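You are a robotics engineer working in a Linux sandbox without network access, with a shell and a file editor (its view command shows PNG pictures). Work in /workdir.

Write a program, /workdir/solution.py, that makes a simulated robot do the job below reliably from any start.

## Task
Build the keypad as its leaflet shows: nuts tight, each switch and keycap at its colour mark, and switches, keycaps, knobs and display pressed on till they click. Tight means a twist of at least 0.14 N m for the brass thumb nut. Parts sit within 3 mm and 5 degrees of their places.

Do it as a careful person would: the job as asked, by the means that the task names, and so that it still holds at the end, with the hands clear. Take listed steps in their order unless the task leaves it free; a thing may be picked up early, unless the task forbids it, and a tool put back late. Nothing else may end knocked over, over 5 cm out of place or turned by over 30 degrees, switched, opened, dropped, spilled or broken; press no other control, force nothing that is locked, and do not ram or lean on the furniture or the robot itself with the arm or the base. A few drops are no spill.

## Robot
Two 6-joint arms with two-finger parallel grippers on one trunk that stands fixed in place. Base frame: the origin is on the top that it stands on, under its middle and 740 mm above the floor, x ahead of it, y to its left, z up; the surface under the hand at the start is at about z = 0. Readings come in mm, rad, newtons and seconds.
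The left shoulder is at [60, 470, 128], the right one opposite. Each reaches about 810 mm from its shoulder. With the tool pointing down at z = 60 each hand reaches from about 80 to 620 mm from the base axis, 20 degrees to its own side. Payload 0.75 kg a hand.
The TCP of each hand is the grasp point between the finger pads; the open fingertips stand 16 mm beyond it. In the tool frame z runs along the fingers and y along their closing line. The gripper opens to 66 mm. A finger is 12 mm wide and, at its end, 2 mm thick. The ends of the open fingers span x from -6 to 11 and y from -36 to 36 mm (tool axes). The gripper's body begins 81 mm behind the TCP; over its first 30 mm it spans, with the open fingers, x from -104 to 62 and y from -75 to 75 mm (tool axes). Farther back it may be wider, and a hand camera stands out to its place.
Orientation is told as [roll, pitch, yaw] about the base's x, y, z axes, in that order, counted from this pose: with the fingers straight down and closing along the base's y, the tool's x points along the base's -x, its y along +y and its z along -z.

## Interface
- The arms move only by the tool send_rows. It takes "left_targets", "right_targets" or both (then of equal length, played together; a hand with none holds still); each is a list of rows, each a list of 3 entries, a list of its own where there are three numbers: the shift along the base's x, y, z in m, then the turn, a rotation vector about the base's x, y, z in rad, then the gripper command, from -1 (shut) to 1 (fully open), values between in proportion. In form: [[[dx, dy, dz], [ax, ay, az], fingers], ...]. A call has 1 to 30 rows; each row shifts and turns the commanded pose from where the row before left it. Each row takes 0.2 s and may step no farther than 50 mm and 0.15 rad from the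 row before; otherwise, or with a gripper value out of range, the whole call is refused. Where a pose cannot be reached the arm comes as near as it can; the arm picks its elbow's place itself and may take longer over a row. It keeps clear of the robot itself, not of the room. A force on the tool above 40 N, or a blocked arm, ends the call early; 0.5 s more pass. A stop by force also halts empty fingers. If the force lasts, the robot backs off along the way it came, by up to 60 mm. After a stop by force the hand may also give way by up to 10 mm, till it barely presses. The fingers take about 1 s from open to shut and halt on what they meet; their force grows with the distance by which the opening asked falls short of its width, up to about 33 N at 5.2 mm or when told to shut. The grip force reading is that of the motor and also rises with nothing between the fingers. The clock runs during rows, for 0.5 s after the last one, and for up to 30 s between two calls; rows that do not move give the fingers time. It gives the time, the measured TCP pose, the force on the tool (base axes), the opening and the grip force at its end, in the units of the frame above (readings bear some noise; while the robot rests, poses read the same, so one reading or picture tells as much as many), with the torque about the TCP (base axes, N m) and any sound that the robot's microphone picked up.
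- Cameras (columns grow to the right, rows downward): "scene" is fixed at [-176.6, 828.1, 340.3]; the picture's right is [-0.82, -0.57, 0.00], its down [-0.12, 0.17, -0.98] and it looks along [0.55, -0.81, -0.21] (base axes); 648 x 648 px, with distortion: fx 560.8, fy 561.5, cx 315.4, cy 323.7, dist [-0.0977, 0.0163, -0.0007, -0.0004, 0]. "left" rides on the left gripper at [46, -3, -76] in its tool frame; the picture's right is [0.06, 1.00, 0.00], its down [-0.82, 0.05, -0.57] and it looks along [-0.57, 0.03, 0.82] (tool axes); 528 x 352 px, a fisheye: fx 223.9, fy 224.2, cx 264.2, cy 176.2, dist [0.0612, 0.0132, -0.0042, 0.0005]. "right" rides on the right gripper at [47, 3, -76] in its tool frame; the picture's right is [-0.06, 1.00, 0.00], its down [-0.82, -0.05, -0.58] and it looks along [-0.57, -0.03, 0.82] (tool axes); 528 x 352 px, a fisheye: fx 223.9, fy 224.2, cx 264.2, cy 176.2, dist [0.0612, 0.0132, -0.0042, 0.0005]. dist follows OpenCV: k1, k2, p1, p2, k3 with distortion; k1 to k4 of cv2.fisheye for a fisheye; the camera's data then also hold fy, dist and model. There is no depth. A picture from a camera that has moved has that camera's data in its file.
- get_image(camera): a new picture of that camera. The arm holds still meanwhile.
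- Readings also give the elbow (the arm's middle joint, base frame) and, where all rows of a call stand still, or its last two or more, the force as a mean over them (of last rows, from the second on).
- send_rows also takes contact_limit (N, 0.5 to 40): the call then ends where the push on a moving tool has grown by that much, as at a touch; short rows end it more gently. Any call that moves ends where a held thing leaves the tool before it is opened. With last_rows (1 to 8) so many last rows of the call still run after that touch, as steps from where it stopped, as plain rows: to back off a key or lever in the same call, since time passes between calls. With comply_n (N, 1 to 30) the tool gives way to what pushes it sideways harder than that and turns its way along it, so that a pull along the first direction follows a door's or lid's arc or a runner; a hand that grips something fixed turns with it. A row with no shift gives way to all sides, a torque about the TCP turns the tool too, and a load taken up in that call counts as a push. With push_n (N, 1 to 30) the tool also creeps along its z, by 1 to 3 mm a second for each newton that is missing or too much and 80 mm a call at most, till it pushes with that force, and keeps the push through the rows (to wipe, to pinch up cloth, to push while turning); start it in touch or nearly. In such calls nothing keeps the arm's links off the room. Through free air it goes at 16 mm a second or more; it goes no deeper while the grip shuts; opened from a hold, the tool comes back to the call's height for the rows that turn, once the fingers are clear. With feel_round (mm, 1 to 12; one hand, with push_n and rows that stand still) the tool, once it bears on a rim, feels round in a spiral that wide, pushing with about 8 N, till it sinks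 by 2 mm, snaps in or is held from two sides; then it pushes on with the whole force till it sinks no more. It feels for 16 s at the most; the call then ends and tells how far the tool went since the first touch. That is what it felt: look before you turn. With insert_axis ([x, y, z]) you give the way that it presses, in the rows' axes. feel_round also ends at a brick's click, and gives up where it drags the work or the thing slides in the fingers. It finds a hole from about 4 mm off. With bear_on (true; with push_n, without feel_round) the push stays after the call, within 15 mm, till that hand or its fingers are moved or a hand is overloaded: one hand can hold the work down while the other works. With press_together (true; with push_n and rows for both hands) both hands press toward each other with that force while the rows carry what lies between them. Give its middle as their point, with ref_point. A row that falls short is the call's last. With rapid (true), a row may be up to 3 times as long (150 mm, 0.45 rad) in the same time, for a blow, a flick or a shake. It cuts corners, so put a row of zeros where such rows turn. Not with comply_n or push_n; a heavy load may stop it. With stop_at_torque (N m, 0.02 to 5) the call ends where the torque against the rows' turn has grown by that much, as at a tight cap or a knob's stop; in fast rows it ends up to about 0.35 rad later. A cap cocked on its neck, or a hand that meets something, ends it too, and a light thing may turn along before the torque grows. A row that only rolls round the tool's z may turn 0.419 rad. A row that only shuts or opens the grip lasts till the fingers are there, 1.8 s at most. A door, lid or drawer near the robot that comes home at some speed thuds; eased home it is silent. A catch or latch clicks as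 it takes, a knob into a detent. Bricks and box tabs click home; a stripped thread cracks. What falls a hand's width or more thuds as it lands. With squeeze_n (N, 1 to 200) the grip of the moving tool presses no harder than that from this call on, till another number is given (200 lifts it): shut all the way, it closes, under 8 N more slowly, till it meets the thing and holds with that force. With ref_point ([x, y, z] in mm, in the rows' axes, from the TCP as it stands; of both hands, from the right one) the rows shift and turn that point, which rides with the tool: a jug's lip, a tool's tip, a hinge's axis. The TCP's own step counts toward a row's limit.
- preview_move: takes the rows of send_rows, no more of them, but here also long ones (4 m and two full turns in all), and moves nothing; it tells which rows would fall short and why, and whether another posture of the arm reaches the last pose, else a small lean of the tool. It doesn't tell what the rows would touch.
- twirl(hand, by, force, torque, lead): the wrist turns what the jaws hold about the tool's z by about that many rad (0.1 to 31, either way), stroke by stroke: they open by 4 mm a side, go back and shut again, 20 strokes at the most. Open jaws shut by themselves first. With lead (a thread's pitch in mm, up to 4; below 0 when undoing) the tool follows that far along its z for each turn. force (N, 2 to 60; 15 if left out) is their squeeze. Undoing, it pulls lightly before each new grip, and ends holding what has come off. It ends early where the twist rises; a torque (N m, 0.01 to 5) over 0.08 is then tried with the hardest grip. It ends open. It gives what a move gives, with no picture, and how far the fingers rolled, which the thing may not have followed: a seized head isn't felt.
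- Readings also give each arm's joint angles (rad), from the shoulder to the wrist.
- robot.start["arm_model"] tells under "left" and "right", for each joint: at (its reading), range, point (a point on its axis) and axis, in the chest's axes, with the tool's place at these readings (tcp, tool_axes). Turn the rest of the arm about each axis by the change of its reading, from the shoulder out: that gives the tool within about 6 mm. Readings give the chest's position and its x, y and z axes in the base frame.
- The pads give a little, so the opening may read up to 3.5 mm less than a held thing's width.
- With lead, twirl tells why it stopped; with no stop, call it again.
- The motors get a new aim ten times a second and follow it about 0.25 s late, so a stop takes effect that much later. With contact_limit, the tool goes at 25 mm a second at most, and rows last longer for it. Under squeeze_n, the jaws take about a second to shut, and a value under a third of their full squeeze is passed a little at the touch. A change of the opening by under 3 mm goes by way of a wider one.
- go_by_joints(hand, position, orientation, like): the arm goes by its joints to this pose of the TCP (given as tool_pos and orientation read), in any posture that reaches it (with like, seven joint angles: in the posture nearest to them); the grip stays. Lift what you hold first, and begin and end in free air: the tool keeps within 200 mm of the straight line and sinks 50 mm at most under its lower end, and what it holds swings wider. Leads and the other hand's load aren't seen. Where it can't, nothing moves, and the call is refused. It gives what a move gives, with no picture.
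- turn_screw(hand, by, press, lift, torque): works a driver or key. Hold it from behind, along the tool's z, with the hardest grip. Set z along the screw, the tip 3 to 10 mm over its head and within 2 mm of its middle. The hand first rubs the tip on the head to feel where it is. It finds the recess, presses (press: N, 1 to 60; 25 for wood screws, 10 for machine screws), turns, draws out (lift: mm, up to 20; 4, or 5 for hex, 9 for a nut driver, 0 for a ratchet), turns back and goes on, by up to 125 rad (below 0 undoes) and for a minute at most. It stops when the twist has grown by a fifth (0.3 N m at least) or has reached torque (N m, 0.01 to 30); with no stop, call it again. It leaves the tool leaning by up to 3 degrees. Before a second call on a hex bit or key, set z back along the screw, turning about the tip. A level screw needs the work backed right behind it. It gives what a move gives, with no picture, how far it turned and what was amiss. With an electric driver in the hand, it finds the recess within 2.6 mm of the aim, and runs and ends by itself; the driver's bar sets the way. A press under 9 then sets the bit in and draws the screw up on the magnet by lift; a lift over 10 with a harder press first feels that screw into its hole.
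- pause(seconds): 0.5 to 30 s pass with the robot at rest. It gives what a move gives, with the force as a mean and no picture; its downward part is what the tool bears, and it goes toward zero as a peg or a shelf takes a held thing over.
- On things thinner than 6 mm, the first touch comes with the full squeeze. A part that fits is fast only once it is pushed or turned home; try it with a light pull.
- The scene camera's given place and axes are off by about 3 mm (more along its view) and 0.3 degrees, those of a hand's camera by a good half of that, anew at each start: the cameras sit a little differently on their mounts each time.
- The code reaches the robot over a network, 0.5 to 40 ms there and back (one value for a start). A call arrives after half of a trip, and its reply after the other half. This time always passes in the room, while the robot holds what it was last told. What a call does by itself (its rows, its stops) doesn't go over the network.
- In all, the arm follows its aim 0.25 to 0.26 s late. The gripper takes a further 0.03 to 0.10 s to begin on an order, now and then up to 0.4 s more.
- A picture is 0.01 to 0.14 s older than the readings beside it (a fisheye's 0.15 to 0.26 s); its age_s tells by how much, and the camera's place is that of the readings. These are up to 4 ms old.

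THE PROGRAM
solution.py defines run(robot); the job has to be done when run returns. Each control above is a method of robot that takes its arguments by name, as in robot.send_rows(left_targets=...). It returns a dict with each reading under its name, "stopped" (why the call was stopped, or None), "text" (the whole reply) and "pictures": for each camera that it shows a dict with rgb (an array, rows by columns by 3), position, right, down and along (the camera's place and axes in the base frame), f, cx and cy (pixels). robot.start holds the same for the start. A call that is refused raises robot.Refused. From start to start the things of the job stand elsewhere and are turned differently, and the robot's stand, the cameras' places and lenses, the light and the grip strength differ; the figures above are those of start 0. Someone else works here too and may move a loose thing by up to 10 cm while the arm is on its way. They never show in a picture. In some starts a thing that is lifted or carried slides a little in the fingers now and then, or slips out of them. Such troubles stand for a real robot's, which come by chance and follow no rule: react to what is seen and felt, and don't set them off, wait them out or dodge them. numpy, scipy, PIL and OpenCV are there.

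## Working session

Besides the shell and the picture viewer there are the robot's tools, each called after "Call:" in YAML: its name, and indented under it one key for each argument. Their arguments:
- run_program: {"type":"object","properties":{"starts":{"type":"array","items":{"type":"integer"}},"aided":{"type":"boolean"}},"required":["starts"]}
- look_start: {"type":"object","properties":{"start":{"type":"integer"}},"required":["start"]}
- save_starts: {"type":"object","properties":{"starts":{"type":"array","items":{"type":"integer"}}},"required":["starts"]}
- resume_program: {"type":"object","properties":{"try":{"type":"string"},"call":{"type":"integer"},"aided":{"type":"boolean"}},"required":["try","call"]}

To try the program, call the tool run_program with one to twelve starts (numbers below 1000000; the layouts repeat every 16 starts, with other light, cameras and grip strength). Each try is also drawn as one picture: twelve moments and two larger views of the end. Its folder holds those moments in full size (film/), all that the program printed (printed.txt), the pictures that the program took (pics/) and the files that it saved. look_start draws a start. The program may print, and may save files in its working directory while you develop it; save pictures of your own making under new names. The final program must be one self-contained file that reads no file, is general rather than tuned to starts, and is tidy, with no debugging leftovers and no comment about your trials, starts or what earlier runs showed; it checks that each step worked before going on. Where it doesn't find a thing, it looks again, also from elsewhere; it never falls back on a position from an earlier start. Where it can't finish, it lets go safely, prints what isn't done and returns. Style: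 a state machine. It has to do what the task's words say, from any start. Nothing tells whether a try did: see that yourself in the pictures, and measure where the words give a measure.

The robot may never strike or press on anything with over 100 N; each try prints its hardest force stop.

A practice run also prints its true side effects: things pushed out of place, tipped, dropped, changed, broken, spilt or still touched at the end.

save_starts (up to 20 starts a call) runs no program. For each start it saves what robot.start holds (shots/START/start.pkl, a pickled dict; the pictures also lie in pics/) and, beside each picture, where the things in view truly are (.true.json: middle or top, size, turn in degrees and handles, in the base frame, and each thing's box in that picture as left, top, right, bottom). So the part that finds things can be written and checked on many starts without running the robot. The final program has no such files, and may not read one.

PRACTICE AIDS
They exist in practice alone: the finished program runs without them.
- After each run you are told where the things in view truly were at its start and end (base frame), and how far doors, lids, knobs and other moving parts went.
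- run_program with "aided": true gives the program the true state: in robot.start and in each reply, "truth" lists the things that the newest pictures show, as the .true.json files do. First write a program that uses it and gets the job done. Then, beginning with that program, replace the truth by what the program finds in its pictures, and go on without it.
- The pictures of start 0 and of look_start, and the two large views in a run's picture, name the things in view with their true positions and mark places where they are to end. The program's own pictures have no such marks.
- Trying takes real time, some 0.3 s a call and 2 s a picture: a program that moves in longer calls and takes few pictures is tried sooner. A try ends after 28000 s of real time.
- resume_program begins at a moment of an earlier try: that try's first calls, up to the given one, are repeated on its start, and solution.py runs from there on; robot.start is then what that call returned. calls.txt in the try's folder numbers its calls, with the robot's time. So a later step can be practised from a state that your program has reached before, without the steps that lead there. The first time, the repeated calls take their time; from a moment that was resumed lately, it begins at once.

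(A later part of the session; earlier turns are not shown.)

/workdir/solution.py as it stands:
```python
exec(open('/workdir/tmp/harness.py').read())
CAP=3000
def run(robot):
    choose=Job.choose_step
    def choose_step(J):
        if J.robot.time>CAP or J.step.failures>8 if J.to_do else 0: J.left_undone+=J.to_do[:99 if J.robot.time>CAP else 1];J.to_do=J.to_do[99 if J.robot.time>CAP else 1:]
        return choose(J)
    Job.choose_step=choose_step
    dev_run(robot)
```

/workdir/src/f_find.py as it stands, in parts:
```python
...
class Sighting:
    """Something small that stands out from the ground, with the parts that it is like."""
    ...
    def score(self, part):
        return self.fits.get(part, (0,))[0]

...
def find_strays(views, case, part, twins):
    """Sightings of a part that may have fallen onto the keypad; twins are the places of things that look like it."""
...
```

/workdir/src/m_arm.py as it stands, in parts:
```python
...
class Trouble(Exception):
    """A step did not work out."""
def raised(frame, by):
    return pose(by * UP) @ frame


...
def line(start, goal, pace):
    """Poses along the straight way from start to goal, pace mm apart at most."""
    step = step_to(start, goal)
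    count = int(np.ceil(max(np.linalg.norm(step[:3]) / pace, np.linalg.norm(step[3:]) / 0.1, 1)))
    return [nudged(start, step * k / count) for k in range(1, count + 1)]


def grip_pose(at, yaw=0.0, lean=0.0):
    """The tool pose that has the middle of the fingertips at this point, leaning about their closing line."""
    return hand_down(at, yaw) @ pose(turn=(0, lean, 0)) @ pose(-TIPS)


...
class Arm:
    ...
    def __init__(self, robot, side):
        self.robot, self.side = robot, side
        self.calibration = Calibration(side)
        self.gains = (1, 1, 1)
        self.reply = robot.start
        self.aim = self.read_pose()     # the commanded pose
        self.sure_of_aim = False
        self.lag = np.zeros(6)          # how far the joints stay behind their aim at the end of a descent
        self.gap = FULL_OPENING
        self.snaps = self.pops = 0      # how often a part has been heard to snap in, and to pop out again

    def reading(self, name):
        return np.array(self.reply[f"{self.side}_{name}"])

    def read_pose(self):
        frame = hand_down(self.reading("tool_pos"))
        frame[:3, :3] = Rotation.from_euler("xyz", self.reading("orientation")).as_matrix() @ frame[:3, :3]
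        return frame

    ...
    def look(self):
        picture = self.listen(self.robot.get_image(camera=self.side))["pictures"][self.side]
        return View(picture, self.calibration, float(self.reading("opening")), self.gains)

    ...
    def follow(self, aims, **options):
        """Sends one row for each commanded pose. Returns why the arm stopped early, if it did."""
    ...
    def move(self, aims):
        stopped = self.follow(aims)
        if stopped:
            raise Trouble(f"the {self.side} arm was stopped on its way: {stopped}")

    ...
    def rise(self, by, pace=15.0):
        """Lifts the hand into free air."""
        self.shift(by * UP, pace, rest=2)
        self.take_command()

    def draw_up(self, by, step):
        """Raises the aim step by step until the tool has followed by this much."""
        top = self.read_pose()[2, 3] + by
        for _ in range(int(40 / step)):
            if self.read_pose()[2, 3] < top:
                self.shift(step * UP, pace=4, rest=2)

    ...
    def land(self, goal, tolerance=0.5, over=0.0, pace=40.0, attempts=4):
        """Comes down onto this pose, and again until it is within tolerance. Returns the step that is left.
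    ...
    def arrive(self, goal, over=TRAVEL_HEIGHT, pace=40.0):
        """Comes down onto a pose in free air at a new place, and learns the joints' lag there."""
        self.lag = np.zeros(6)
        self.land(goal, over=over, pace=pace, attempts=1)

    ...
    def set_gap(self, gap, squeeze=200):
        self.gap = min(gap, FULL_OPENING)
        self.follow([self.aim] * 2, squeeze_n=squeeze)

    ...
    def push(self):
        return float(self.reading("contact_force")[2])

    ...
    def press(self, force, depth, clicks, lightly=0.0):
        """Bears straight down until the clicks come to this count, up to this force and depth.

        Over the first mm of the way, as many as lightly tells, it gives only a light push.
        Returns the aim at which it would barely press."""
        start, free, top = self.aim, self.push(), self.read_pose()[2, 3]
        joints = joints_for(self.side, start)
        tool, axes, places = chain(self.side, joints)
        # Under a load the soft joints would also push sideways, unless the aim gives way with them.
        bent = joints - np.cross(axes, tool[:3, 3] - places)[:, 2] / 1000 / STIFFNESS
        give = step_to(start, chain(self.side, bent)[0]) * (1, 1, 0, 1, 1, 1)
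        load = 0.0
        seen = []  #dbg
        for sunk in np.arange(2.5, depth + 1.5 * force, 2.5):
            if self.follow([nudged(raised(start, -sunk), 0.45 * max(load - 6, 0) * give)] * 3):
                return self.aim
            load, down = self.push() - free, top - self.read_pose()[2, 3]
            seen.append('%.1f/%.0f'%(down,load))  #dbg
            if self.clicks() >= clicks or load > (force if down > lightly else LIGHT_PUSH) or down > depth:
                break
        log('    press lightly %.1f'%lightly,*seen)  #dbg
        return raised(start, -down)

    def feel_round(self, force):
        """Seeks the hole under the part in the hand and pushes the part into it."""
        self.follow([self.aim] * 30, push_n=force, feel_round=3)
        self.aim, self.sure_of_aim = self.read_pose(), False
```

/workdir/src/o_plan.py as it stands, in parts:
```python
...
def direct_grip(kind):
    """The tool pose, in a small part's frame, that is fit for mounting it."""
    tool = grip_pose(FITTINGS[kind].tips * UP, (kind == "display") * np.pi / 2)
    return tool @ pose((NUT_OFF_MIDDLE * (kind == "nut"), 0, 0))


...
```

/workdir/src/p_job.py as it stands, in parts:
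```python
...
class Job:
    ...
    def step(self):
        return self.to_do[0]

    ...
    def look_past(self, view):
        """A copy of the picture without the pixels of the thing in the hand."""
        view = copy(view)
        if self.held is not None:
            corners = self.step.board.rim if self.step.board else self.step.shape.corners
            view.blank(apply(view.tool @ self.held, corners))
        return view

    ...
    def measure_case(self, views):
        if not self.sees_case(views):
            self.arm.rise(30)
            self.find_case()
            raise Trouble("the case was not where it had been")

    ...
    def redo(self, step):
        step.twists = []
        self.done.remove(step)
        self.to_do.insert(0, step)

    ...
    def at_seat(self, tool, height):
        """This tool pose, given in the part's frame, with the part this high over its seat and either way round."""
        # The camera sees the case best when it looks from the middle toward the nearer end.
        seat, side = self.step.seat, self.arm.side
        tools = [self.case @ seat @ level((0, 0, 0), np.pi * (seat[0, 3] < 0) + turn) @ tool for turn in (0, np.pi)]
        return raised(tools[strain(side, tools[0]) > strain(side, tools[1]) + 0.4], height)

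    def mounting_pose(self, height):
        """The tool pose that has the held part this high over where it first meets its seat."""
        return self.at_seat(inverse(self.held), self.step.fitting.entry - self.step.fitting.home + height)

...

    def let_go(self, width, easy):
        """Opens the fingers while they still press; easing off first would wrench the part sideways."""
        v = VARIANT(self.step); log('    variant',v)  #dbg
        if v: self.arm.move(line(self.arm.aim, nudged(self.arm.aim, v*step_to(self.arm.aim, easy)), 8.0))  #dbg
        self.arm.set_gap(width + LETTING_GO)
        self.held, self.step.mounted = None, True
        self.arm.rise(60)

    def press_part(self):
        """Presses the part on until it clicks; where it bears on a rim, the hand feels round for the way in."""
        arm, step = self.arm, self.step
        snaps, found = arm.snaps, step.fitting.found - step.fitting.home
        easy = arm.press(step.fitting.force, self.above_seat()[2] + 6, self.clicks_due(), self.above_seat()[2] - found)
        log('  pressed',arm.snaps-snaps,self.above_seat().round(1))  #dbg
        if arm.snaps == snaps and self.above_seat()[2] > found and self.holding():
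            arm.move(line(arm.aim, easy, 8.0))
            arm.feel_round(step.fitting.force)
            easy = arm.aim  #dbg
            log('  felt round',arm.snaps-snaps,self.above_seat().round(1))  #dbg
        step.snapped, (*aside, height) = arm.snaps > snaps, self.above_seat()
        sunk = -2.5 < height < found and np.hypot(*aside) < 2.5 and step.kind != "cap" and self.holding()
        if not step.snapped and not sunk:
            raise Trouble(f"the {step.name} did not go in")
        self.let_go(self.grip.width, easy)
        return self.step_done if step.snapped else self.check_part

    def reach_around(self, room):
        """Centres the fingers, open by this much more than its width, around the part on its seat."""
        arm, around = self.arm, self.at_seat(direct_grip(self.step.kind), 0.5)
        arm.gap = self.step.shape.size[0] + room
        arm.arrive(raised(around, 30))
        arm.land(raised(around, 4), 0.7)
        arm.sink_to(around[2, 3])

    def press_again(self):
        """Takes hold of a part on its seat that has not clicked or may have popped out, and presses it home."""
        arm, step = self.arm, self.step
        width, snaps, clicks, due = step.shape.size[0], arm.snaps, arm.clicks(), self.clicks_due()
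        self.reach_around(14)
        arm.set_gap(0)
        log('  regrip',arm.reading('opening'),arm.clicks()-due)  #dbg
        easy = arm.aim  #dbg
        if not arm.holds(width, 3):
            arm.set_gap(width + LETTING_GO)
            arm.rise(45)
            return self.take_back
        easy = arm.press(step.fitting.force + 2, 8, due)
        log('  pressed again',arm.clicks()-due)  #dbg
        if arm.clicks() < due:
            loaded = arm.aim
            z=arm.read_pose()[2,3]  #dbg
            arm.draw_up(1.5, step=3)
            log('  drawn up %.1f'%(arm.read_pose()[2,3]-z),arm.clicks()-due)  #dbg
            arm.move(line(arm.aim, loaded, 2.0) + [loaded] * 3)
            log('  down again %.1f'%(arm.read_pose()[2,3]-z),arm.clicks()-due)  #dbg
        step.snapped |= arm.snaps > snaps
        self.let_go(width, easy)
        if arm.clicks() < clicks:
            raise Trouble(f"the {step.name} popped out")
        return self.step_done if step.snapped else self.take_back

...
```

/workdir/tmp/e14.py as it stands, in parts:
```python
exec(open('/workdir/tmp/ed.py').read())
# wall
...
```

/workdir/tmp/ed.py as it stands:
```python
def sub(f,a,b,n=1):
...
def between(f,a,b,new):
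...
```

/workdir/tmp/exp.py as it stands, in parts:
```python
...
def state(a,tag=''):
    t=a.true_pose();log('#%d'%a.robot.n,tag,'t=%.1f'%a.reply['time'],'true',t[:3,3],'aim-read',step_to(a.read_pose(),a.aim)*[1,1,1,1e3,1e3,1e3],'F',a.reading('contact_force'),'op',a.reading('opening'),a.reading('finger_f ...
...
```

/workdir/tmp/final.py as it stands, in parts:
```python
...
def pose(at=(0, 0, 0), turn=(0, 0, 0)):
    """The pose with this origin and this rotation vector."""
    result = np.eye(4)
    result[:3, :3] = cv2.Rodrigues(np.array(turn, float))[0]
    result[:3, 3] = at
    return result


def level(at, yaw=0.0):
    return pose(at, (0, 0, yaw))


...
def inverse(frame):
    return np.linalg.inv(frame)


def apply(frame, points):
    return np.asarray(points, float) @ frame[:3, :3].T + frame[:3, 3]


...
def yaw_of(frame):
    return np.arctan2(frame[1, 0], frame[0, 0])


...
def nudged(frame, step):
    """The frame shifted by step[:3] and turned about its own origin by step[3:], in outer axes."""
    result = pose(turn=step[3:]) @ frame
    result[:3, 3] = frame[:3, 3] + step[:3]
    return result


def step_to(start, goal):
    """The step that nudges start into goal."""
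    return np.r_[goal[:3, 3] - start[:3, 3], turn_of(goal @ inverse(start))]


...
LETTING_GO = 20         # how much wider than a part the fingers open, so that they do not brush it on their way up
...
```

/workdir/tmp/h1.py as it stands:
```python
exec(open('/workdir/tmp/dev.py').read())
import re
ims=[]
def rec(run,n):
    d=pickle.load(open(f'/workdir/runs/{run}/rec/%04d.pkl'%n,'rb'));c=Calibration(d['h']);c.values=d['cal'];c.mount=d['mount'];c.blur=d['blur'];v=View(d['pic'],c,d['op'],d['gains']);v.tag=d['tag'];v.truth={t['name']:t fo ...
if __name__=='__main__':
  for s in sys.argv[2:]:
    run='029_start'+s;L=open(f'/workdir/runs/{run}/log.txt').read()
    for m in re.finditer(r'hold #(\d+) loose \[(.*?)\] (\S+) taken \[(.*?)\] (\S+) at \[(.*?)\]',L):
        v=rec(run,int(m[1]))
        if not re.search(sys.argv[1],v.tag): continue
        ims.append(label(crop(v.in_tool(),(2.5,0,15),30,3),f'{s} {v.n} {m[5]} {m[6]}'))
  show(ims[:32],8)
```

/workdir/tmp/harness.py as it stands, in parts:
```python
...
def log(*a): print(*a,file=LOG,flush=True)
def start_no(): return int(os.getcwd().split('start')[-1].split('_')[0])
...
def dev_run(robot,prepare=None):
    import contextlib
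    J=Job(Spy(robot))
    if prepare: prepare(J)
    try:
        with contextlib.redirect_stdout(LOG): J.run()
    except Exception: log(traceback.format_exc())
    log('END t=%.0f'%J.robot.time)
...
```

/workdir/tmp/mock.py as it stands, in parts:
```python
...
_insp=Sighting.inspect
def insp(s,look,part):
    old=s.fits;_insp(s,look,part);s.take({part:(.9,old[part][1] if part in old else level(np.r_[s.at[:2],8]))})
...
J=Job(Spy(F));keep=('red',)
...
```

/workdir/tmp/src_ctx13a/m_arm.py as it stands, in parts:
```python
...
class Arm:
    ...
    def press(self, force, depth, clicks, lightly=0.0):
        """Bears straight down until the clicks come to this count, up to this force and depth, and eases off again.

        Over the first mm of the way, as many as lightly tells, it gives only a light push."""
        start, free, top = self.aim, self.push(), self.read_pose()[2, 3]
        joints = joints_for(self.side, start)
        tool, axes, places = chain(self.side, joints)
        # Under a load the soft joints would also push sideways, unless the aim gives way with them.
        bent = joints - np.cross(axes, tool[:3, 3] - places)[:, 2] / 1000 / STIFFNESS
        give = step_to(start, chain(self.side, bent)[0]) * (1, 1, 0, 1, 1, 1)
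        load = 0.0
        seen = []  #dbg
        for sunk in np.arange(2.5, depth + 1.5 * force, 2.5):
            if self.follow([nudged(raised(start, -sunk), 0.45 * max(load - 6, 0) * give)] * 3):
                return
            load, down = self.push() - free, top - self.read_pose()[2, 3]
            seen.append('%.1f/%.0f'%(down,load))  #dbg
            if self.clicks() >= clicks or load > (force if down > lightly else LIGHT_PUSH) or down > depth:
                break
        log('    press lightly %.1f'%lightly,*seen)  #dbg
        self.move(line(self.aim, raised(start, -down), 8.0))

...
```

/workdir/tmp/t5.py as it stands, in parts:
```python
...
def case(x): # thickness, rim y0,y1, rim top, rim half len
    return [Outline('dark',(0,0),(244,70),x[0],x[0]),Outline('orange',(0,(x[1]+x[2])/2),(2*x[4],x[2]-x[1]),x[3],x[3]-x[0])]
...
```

```bash
cd /workdir; cp -r src tmp/src_ctx15a; cat > tmp/e15.py <<'EOF'
exec(open('/workdir/tmp/ed.py').read())
sub('m_arm','''        self.sure_of_aim = False
        self.lag''','''        self.unloaded = self.aim        # the aim at which the hand would barely press, after a press
        self.sure_of_aim = False
        self.lag''')
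sub('m_arm','''        Over the first mm of the way, as many as lightly tells, it gives only a light push.
        Returns the aim at which it would barely press."""''','''        Over the first mm of the way, as many as lightly tells, it gives only a light push."""''')
sub('m_arm','''* give)] * 3):
                return self.aim
            load, down = self.push() - free, top - self.read_pose()[2, 3]
''','''* give)] * 3):
                self.unloaded = self.aim
                break
            load, down = self.push() - free, top - self.read_pose()[2, 3]
            self.unloaded = raised(start, -down)
''')
sub('m_arm','''  #dbg
        return raised(start, -down)
''','''  #dbg

    def ease_off(self, share=1.0):
        """Takes back this share of the last press."""
        self.move(line(self.aim, nudged(self.aim, share * step_to(self.aim, self.unloaded)), 8.0))
''')
sub('m_arm','''        self.follow([self.aim] * 30, push_n=force, feel_round=3)
        self.aim, self.sure_of_aim = self.read_pose(), False''','''        self.follow([self.aim] * 30, push_n=force, feel_round=3)
        self.aim, self.unloaded, self.sure_of_aim = self.read_pose(), self.read_pose(), False''')
between('p_job','''    def let_go(self, width, easy):''','''        self.arm.set_gap(width + LETTING_GO)
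        self.held, self.step.mounted = None, True''','''    def let_go(self, width):
        """Opens the fingers while they still press a little; easing off fully would wrench the part sideways."""
        self.arm.ease_off(0.5)
''')
sub('p_job','''        easy = arm.press(step.fitting.force, self''','''        arm.press(step.fitting.force, self''')
sub('p_job','''            arm.move(line(arm.aim, easy, 8.0))
            arm.feel_round(step.fitting.force)
            easy = arm.aim  #dbg
''','''            arm.ease_off()
            arm.feel_round(step.fitting.force)
''')
sub('p_job','self.let_go(self.grip.width, easy)','self.let_go(self.grip.width)')
sub('p_job','''        easy = arm.aim  #dbg
''','')
sub('p_job','''        easy = arm.press(step.fitting.force + 2''','''        arm.press(step.fitting.force + 2''')
sub('p_job','self.let_go(width, easy)','self.let_go(width)')
EOF
cat tmp/ed.py; python3 tmp/e15.py; grep -n "let_go" -A6 src/p_job.py | head -30; python3 tmp/build.py; cat tmp/mock.py | head -80; cat tmp/lg.py
```

```text
def sub(f,a,b,n=1):
    f='/workdir/src/'+f.replace('.py','')+'.py';s=open(f).read();assert s.count(a)>=1,(f,a);assert n!=1 or s.count(a)==1,(f,a,s.count(a));open(f,'w').write(s.replace(a,b))
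def between(f,a,b,new):
    f='/workdir/src/'+f.replace('.py','')+'.py';s=open(f).read();i=s.index(a);j=s.index(b,i) if b else len(s);open(f,'w').write(s[:i]+new+s[j:])
691:    def let_go(self, width):
692-        """Opens the fingers while they still press a little; easing off fully would wrench the part sideways."""
693-        self.arm.ease_off(0.5)
694-        self.arm.set_gap(width + LETTING_GO)
695-        self.held, self.step.mounted = None, True
696-        self.arm.rise(60)
697-
--
712:        self.let_go(self.grip.width)
713-        return self.step_done if step.snapped else self.check_part
714-
715-    def reach_around(self, room):
716-        """Centres the fingers, open by this much more than its width, around the part on its seat."""
717-        arm, around = self.arm, self.at_seat(direct_grip(self.step.kind), 0.5)
718-        arm.gap = self.step.shape.size[0] + room
--
744:        self.let_go(width)
745-        if arm.clicks() < clicks:
746-            raise Trouble(f"the {step.name} popped out")
747-        return self.step_done if step.snapped else self.take_back
748-
749-    def take_back(self):
750-        """The part is not home, so it counts as a loose part that lies on the keypad."""
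unused local colour in align_views
unused local usable in align_views
unused local trial_cameras in along
unused local trial_points in along
unused local trial in misses
unused local spreads in locate
unused local seed in locate
unused local roll in locate
unused local group in __init__
unused local ring in clear_views
unused local shape in patches_of
unused local shape in likeness
unused local fingers in rows
unused local camera in look_at
unused local lifted in move_case
unused local taken_for in find_part
unused local seat in at_seat
unused globals ['FINGER_CUTS']
unused methods [] unused attributes []
unknown attributes ['SPREADS']
2565 lines; over 125: [523, 643, 1019, 1615, 1635, 1652, 1758, 2040]
# smoke test of the state machine with a kinematic fake robot; perception runs but its results are overridden
import os;os.makedirs('/tmp/mock_start1',exist_ok=True);os.chdir('/tmp/mock_start1')
exec(open('/workdir/tmp/harness.py').read())
import random;random.seed(int(sys.argv[1]) if len(sys.argv)>1 else 0)
REC=[pickle.load(open(f,'rb')) for f in sorted(glob.glob('/workdir/runs/027_start13/rec/*.pkl'))[:28]]
class Fake:
    class Refused(Exception): pass
    def __init__(s):
        s.p={'left':hand_down((395,471,212)),'right':hand_down((327,-300,220))};s.g={'left':66,'right':66};s.t=0;s.k=0;s.f=0;s.start=s.rep()
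    def rep(s,text='',stopped=None):
        r=dict(time=s.t,text=text,stopped=stopped)
        for h,P in s.p.items():
            r.update({h+'_tool_pos':P[:3,3],h+'_orientation':Rotation.from_matrix((P@hand_down((0,0,0)))[:3,:3]).as_euler('xyz'),h+'_opening':s.g[h],h+'_finger_force':0,h+'_contact_force':[0,0,s.f],h+'_torque':[0,0,random.choice([0,.05,.3])],h+'_joint angles':[0]*7})
        return r
    def send_rows(s,left_targets=None,right_targets=None,**k):
        h='left' if left_targets else 'right';R=left_targets or right_targets;assert len(R)<=30;stopped=None;text=''
        for d,a,g in R:
            assert np.linalg.norm(d)<=.0501,d;assert np.linalg.norm(a)<=.42,a
            s.p[h]=nudged(s.p[h],np.r_[np.array(d)*1000,a]);s.g[h]=(g+1)*33;s.t+=.2
        s.t+=.5;st=J.robot.tag.split()[0] if J.robot.tag else ''
        if s.g[h]==0 and J.to_do: s.g[h]=4.2 if st=='move_case' else 19 if 'nut' in J.robot.tag else (J.grip.width-1 if J.step.board else J.step.shape.size[0 if J.step.kind=='display' else 1]-1) if J.grip else 0
        if st.startswith("press") and random.random()<.1: text="heard: snap"
        if st.startswith("align") and random.random()<.02: text="heard: pop"
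        if k.get('stop_at_torque') and random.random()<.3 or k.get('feel_round'): stopped='x'
        if J.held is not None and random.random()<.04: stopped='the held thing left the tool';s.g[h]=0
        return s.rep(text,stopped)
    def go_by_joints(s,hand,position,orientation,like):
        P=hand_down(position);P[:3,:3]=Rotation.from_euler('xyz',orientation).as_matrix()@P[:3,:3];s.p[hand]=P;return s.rep()
    def preview_move(s,**k): return dict(text='every row is in reach')
    def get_image(s,camera):
        if s.k<28: p=REC[s.k]['pic']
        else:
            C=s.p[camera]@MOUNTS[camera];p=dict(REC[20]['pic'],position=C[:3,3],right=C[:3,0],down=C[:3,1],along=C[:3,2])
        s.k+=1;return dict(text='',pictures={camera:p})
def _look(a):
    v=View(a.listen(a.robot.get_image(camera=a.side))['pictures'][a.side],a.calibration,66.,a.gains);v.n=a.robot.n;return v
Arm.look=_look
F=Fake();J=None
def late(): return F.k>28
_fo=follow_outlines
def follow_outlines(v,b,f,sp,r=(3,)):
    if not late(): return _fo(v,b,f,sp,r)
    _fo(v,b,f,sp,(2,));return f,np.array([.9,.9 if random.random()>.1 else .1])
_sb=search_board
search_board=lambda v,b,fl,reg: _sb(v,b,fl,reg) if not late() else (1,J.boards.get(b,J.case))
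_fs=fit_shape
def fit_shape(p,part,f,sp,m=(1,),prior=None):
    if not late(): return _fs(p,part,f,sp,m)
    _fs(p,part,f,sp,(0,));return f
_m=Matcher.match
Matcher.match=lambda s,f:_m(s,f) if not late() else (.9 if random.random()>.1 else .2,f)
_insp=Sighting.inspect
def insp(s,look,part):
    old=s.fits;_insp(s,look,part);s.take({part:(.9,old[part][1] if part in old else level(np.r_[s.at[:2],8]))})
Sighting.inspect=insp
_fd=Arm.feel_down
Arm.feel_down=lambda s,d,ease=1:_fd(s,d*.55) or True
_find=find_sightings
find_sightings=lambda v,fp,reg:_find(v,fp,reg) if not late() else [Sighting(np.array([300,-200,14.]),.5,{J.step.part:(.9,level((300,-200,8)))})]
J=Job(Spy(F));keep=('red',)
J.to_do=[s for s in J.to_do if s.board or s.kind in('nut','knob','display') or s.part[1] in keep]
J.run();log('END',F.t)
import sys,glob,re
run=sys.argv[1]
for f in sorted(glob.glob(f'/workdir/runs/{run}_start*/log.txt'),key=lambda f:int(f.split('start')[1].split('/')[0])):
    L=open(f).read().split('\n');st=f.split('start')[1].split('/')[0];out=[];state='';n=0;tr=[]
    for l in L:
        m=re.match(r'(\w+) (.*) #(\d+) t=(\d+) cpu=(\d+) wall=(\d+)',l)
        if m: state,n,last=m[1],m[3],m
        if l.startswith('TROUBLE'): tr.append(f'#{n} {state}: {l[8:95]}')
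        if l.startswith('DONE'): w=l.split();out+=[' '.join(w[1:-2])+':'+w[-1]] if w[-1]!='0' else []
        if l.startswith(('not done','Traceback')) or 'Error' in l or 'slipped' in l or 'pop' in l and l.startswith('  #'): tr.append(f'#{n} '+l[:150])
    print(f'== {st}: done {sum(l.startswith("DONE") for l in L)} t={last[4]} cpu={last[5]} wall={last[6]} retries {out}')
    lim=int(sys.argv[2]) if len(sys.argv)>2 else 6
    for t in tr[:lim]+(['... %d'%len(tr)]+tr[-1:] if len(tr)>lim else []): print('    ',t)
```

```bash
cd /workdir; python3 - <<'EOF'
__name__='x'
exec(open('/workdir/tmp/h1.py').read())
n=set()
for k in sorted(glob.glob('/workdir/runs/032_start98/rec/*.pkl'))[::6]:
    d=pickle.load(open(k,'rb'));n|={t['name'] for t in d['truth'] or []}
print(sorted(n))
EOF
cat > tmp/wrap_drop.py <<'EOF'
exec(open('/workdir/tmp/harness.py').read())
CAP=1500
def truth_name(st): return {'switch':st.part[1]+' key switch','cap':st.part[1]+' keycap','nut':'thumb nut','knob':'knob','display':'display'}[st.kind]
def truths(J,st):
    T=J.robot.truth;c=T.get('keypad case')
    if not c: return []
    C=level(np.r_[c['centre'][:2],c['centre'][2]-10],np.radians(c['yaw']));C=C if np.cos(yaw_of(C)-yaw_of(J.case))>0 else C@level((0,0,0),np.pi)
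    return [(apply(inverse(C),t['centre']),t['tilt']) for k,t in T.items() if truth_name(st) in k]
def experiment(J,group):
    S={}
    for s in J.to_do: S.setdefault(s.name,[]).append(s)
    boards=J.to_do[:3];drops={};tests=[]
    sw=lambda *c:[S[x+' switch'][0] for x in c];cp=lambda *c:[S[x+' cap'][0] for x in c]
    if group=='A':
        J.to_do=boards+S['brass nut']+sw('blue','white')+cp('blue','white');a,b=cp('blue','white')
        tests=[(b,200,3.5),(b,200,5),(a,4,4.5),(a,200,2),(a,4,4.5),(b,200,2),(b,200,4),(a,200,3.5)]
    elif group=='S':
        J.to_do=boards+sw('red','blue','brown','white','green','yellow');drops={s:3 for s in J.to_do[5:]}
    elif group=='C':
        J.to_do=boards+sw('red','brown','blue','white')+cp('red','brown','blue','white');drops={s:3 for s in J.to_do[8:]}
    else:
        J.to_do=boards+sw('red','yellow')+S['purple display']+S['grey knob'][:1]+S['brass nut'];drops={J.to_do[5]:2,J.to_do[6]:3,J.to_do[7]:3}
        if group=='N': J.to_do[5:]=J.to_do[7:8]+J.to_do[6:7]+J.to_do[5:6]
    choose,pick,find=Job.choose_step,Job.pick_part,Job.find_part;state=dict(lost=None,injected=False,t=0)
    def choose_step(J):
        if J.robot.time>CAP: J.left_undone+=J.to_do;J.to_do=[];return J.finish
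        if J.to_do and J.step.failures>7: log('GIVEUP',J.step.name);J.left_undone.append(J.to_do.pop(0));state['lost']=None
        if not J.to_do and tests and tests[0][0] in J.done: return pull_test
        if not J.to_do: return J.finish
        return choose(J)
    def pull_test():
        st,squeeze,by=tests.pop(0);J.redo(st);arm=J.arm;s0,p0=arm.snaps,arm.pops;J.robot.tag='press test'
        try:
            arm.gap=40;arm.go(J.at_seat(grip_pose((0,0,0))@pose((-15,0,0)),48));J.measure_case([arm.look()]);before=[t[0][2] for t in truths(J,st)]
            J.reach_around(14);arm.set_gap(0);arm.press(12,8,99);loaded=arm.aim;z=arm.read_pose()[2,3];c1=(arm.snaps-s0,arm.pops-p0);o0=arm.reading('opening')
            if squeeze<200: arm.ease_off();arm.set_gap(0,squeeze)
            arm.draw_up(by,step=3);up=arm.read_pose()[2,3]-z;c2=(arm.snaps-s0,arm.pops-p0);o1=arm.reading('opening')
            if squeeze<200: arm.set_gap(0)
            arm.move(line(arm.aim,loaded,2.0)+[loaded]*3);c3=(arm.snaps-s0,arm.pops-p0);down=arm.read_pose()[2,3]-z
            J.let_go(st.shape.size[0])
            log('PULL',st.name,squeeze,by,'z before',before,'press',c1,'up %.1f'%up,c2,'op',o0,o1,'down %.1f'%down,c3,'end',(arm.snaps-s0,arm.pops-p0))
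        except Trouble as e: log('PULL trouble',e);arm.set_gap(40);arm.rise(50)
        J.done.append(J.to_do.pop(0));return J.choose_step
    def drop_it():
        arm,st=J.arm,J.step;drops[st]-=1;f=st.fitting;J.robot.tag='drop_it '+st.name
        high=J.at_seat(direct_grip(st.kind),OVER_KEYS+6*(not J.grip.direct)-f.home)
        if J.grip.direct and random.random()<.4: arm.arrive(high);J.measure_case([J.look_past(arm.look())]);arm.land(J.mounting_pose(random.uniform(8,25))@pose((random.uniform(-3,3),random.uniform(-3,3),0)),attempts=1)
        else: arm.arrive(high@pose((-random.uniform(0,30),random.uniform(-12,12),0)))
        arm.set_gap(J.grip.width+random.uniform(4,9));state.update(lost=st,injected=False,t=J.robot.time,told=False);st.failures=0
        raise Trouble('let fall')
    def pick_part(J):
        st=J.step;after=pick(J)
        if state['lost'] is st: log('GOT',st.name,'failures',st.failures,'%.0f s'%(J.robot.time-state['t']),'injected'*state['injected'],'direct'*bool(J.grip.direct));state['lost']=None;st.failures=0
        return drop_it if drops.get(st,0)>0 and st.seat is not None and J.robot.time<CAP-100 else after
    def find_part(J):
        st=J.step
        if J.robot.time>CAP+60: return J.choose_step
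        if state['lost'] is st:
            T=truths(J,st)
            if not state['told']: state['told']=True;log('FELL',st.name,[(t[0].round().tolist(),t[1]) for t in T],'sightings',[(apply(inverse(J.case),s.at).round().tolist(),round(s.score(st.part),2)) for s in J.sightings if s.floor or s.score(st.part)>.5])
            if st.failures>=3 and not state['injected'] and T:
                state['injected']=True;log('INJECT')
                for at,_ in T: J.sightings.append(Sighting(apply(J.case,at),.6,{},True,J.case[2,3]+STRAY_FLOOR if at[2]>14 else None))
        return find(J)
    Job.choose_step,Job.pick_part,Job.find_part=choose_step,pick_part,find_part
GROUPS=dict(zip(range(131,143),'ASCKASCNASCC'))
def run(robot):
    random.seed(start_no())
    dev_run(robot,lambda J:experiment(J,GROUPS.get(start_no(),'S')))
EOF
python3 - <<'EOF'
s=open('/workdir/tmp/mock.py').read()
s=s.replace("def insp(s,look,part):\n    old=s.fits;_insp(s,look,part);","def insp(s,look,part,m):\n    old=s.fits;_insp(s,look,part,m);")
s=s.replace("exec(open('/workdir/tmp/harness.py').read())","import sys;exec(open('/workdir/tmp/wrap_drop.py' if len(sys.argv)>2 else '/workdir/tmp/harness.py').read())")
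s=s.replace("import os;os.makedirs('/tmp/mock_start1',exist_ok=True);os.chdir('/tmp/mock_start1')","import os,sys;D='/tmp/mock_start'+(sys.argv[1:]+['1'])[0];os.makedirs(D,exist_ok=True);os.chdir(D)")
s=s.replace("J.to_do=[s for s in J.to_do if s.board or s.kind in('nut','knob','display') or s.part[1] in keep]","if len(sys.argv)>2: J.robot.truth={'keypad case':dict(centre=[300,0,20],yaw=0),'brown key switch':dict(centre=[300,0,30],tilt=90)};experiment(J,sys.argv[2])\nelse: J.to_do=[s for s in J.to_do if s.board or s.kind in('nut','knob','display') or s.part[1] in keep]")
s=s.replace("_find=find_sightings","_st=find_strays;CALLS=[0]\ndef find_strays(*a):\n    CALLS[0]+=1;return _st(*a) if CALLS[0]<2 else []\n_find=find_sightings")
open('/workdir/tmp/mock.py','w').write(s)
EOF
(timeout 500 python3 tmp/mock.py 1 A > tmp/m1.txt 2>&1 &  timeout 500 python3 tmp/mock.py 2 S > tmp/m2.txt 2>&1; wait); tail -n 5 tmp/m1.txt tmp/m2.txt | cut -c1-200; for i in 1 2; do grep -c "" /tmp/mock_start$i/log.txt; grep -A8 "Traceback" /tmp/mock_start$i/log.txt | head -30; grep "PULL\|GOT\|FELL\|INJ\|GIVE\|END" /tmp/mock_start$i/log.txt | head -12 | cut -c1-200; done
```

```text
['blue key switch', 'blue keycap', 'brass thumb nut', 'brown key switch', 'brown keycap', 'damper frame', 'green key switch', 'keypad case', 'keypad circuit board', 'red key switch', 'red keycap', 'switch plate', 'white key switch', 'white keycap', 'yellow key switch']
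==> tmp/m1.txt <==
trouble in press_part: the white cap did not go in
trouble in press_part: the white cap did not go in
trouble in check_hold: the right arm was stopped on its way: the held thing left the tool
trouble in press_part: the white cap did not go in
not done: white cap

==> tmp/m2.txt <==
trouble in drop_it: let fall
the yellow switch slipped out of the fingers
trouble in drop_it: the right arm was stopped on its way: the held thing left the tool
trouble in press_part: the yellow switch did not go in
not done: blue switch
439
GIVEUP white cap
END 1116.8000000000893
518
GIVEUP blue switch
FELL brown switch [([0.0, 0.0, 20.0], 90)] sightings [([91.0, -163.0, 7.0], 0.9), ([-102.0, -16.0, 44.0], 0.9), ([-95.0, -2.0, 41.0], 0.9), ([-85.0, -24.0, 45.0], 0.9), ([-28.0, -16.0, 21.0], 0)]
GOT brown switch failures 1 40 s  direct
FELL brown switch [([0.0, 0.0, 20.0], 90)] sightings [([91.0, -163.0, 7.0], 0.9), ([91.0, -163.0, 7.0], 0.9), ([-36.0, -10.0, 21.0], 0)]
GOT brown switch failures 1 32 s  direct
FELL brown switch [([0.0, 0.0, 20.0], 90)] sightings [([91.0, -163.0, 7.0], 0.9), ([-51.0, -8.0, 21.0], 0)]
GOT brown switch failures 1 32 s  direct
FELL white switch [] sightings [([91.0, -163.0, 7.0], 0.9), ([9.0, -13.0, 21.0], 0)]
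GOT white switch failures 1 34 s  direct
FELL green switch [] sightings [([91.0, -163.0, 7.0], 0.9), ([28.0, -12.0, 21.0], 0)]
GOT green switch failures 1 34 s  direct
FELL green switch [] sightings [([91.0, -163.0, 7.0], 0.9), ([53.0, -8.0, 21.0], 0)]
```

```bash
cd /workdir; grep -ho '"name": "[^"]*"' shots/*/pics/*.true.json shots/*/*.true.json 2>/dev/null | sort | uniq -c | sort -rn | head -30; (timeout 500 python3 tmp/mock.py 3 A > tmp/m1.txt 2>&1 &  timeout 500 python3 tmp/mock.py 4 K > tmp/m2.txt 2>&1; wait); tail -n 2 tmp/m1.txt tmp/m2.txt | cut -c1-200; for i in 3 4; do grep -A8 "Traceback" /tmp/mock_start$i/log.txt | head -30; grep "PULL\|GOT\|INJ\|GIVE\|END" /tmp/mock_start$i/log.txt | head -12 | cut -c1-200; done
```

```text
     96 "name": "brass thumb nut"
     48 "name": "yellow key switch"
     48 "name": "white keycap"
     48 "name": "white key switch"
     48 "name": "switch plate"
     48 "name": "red keycap"
     48 "name": "red key switch"
     48 "name": "keypad circuit board"
     48 "name": "keypad case"
     48 "name": "green key switch"
     48 "name": "damper frame"
     48 "name": "brown keycap"
     48 "name": "brown key switch"
     48 "name": "blue keycap"
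     48 "name": "blue key switch"
==> tmp/m1.txt <==
trouble in pick_part: the white cap has moved
the keypad is built

==> tmp/m2.txt <==
trouble in tighten_nut: the nut is not tight yet
the keypad is built
PULL white cap 200 3.5 z before [] press (0, 0) up 6.0 (0, 0) op 16.4 16.4 down 0.0 (0, 0) end (0, 0)
PULL white cap 200 5 z before [] press (1, 0) up 6.0 (1, 0) op 16.4 16.4 down 0.0 (1, 0) end (1, 0)
PULL blue cap 4 4.5 z before [] press (1, 0) up 6.0 (2, 0) op 16.4 16.4 down 0.0 (2, 0) end (2, 0)
PULL blue cap 200 2 z before [] press (1, 0) up 3.0 (1, 0) op 16.4 16.4 down 0.0 (1, 0) end (1, 0)
PULL blue cap 4 4.5 z before [] press (2, 0) up 6.0 (2, 0) op 16.4 16.4 down 0.0 (2, 0) end (2, 0)
PULL white cap 200 2 z before [] press (2, 0) up 3.0 (3, 0) op 16.4 16.4 down 0.0 (3, 0) end (3, 0)
PULL white cap 200 4 z before [] press (2, 0) up 6.0 (2, 0) op 16.4 16.4 down 0.0 (3, 0) end (3, 0)
PULL blue cap 200 3.5 z before [] press (0, 0) up 6.0 (0, 0) op 16.4 16.4 down 0.0 (0, 0) end (0, 0)
END 1177.2000000000958
GOT purple display failures 2 55 s  direct
GOT grey knob failures 4 62 s  direct
GOT grey knob failures 1 35 s  direct
GOT grey knob failures 1 34 s  direct
GOT brass nut failures 1 31 s  direct
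GOT brass nut failures 2 43 s  direct
GOT brass nut failures 1 35 s  direct
END 1308.300000000119
```

```bash
cd /workdir; cp tmp/wrap_drop.py solution.py
```

```text
(no output)
```

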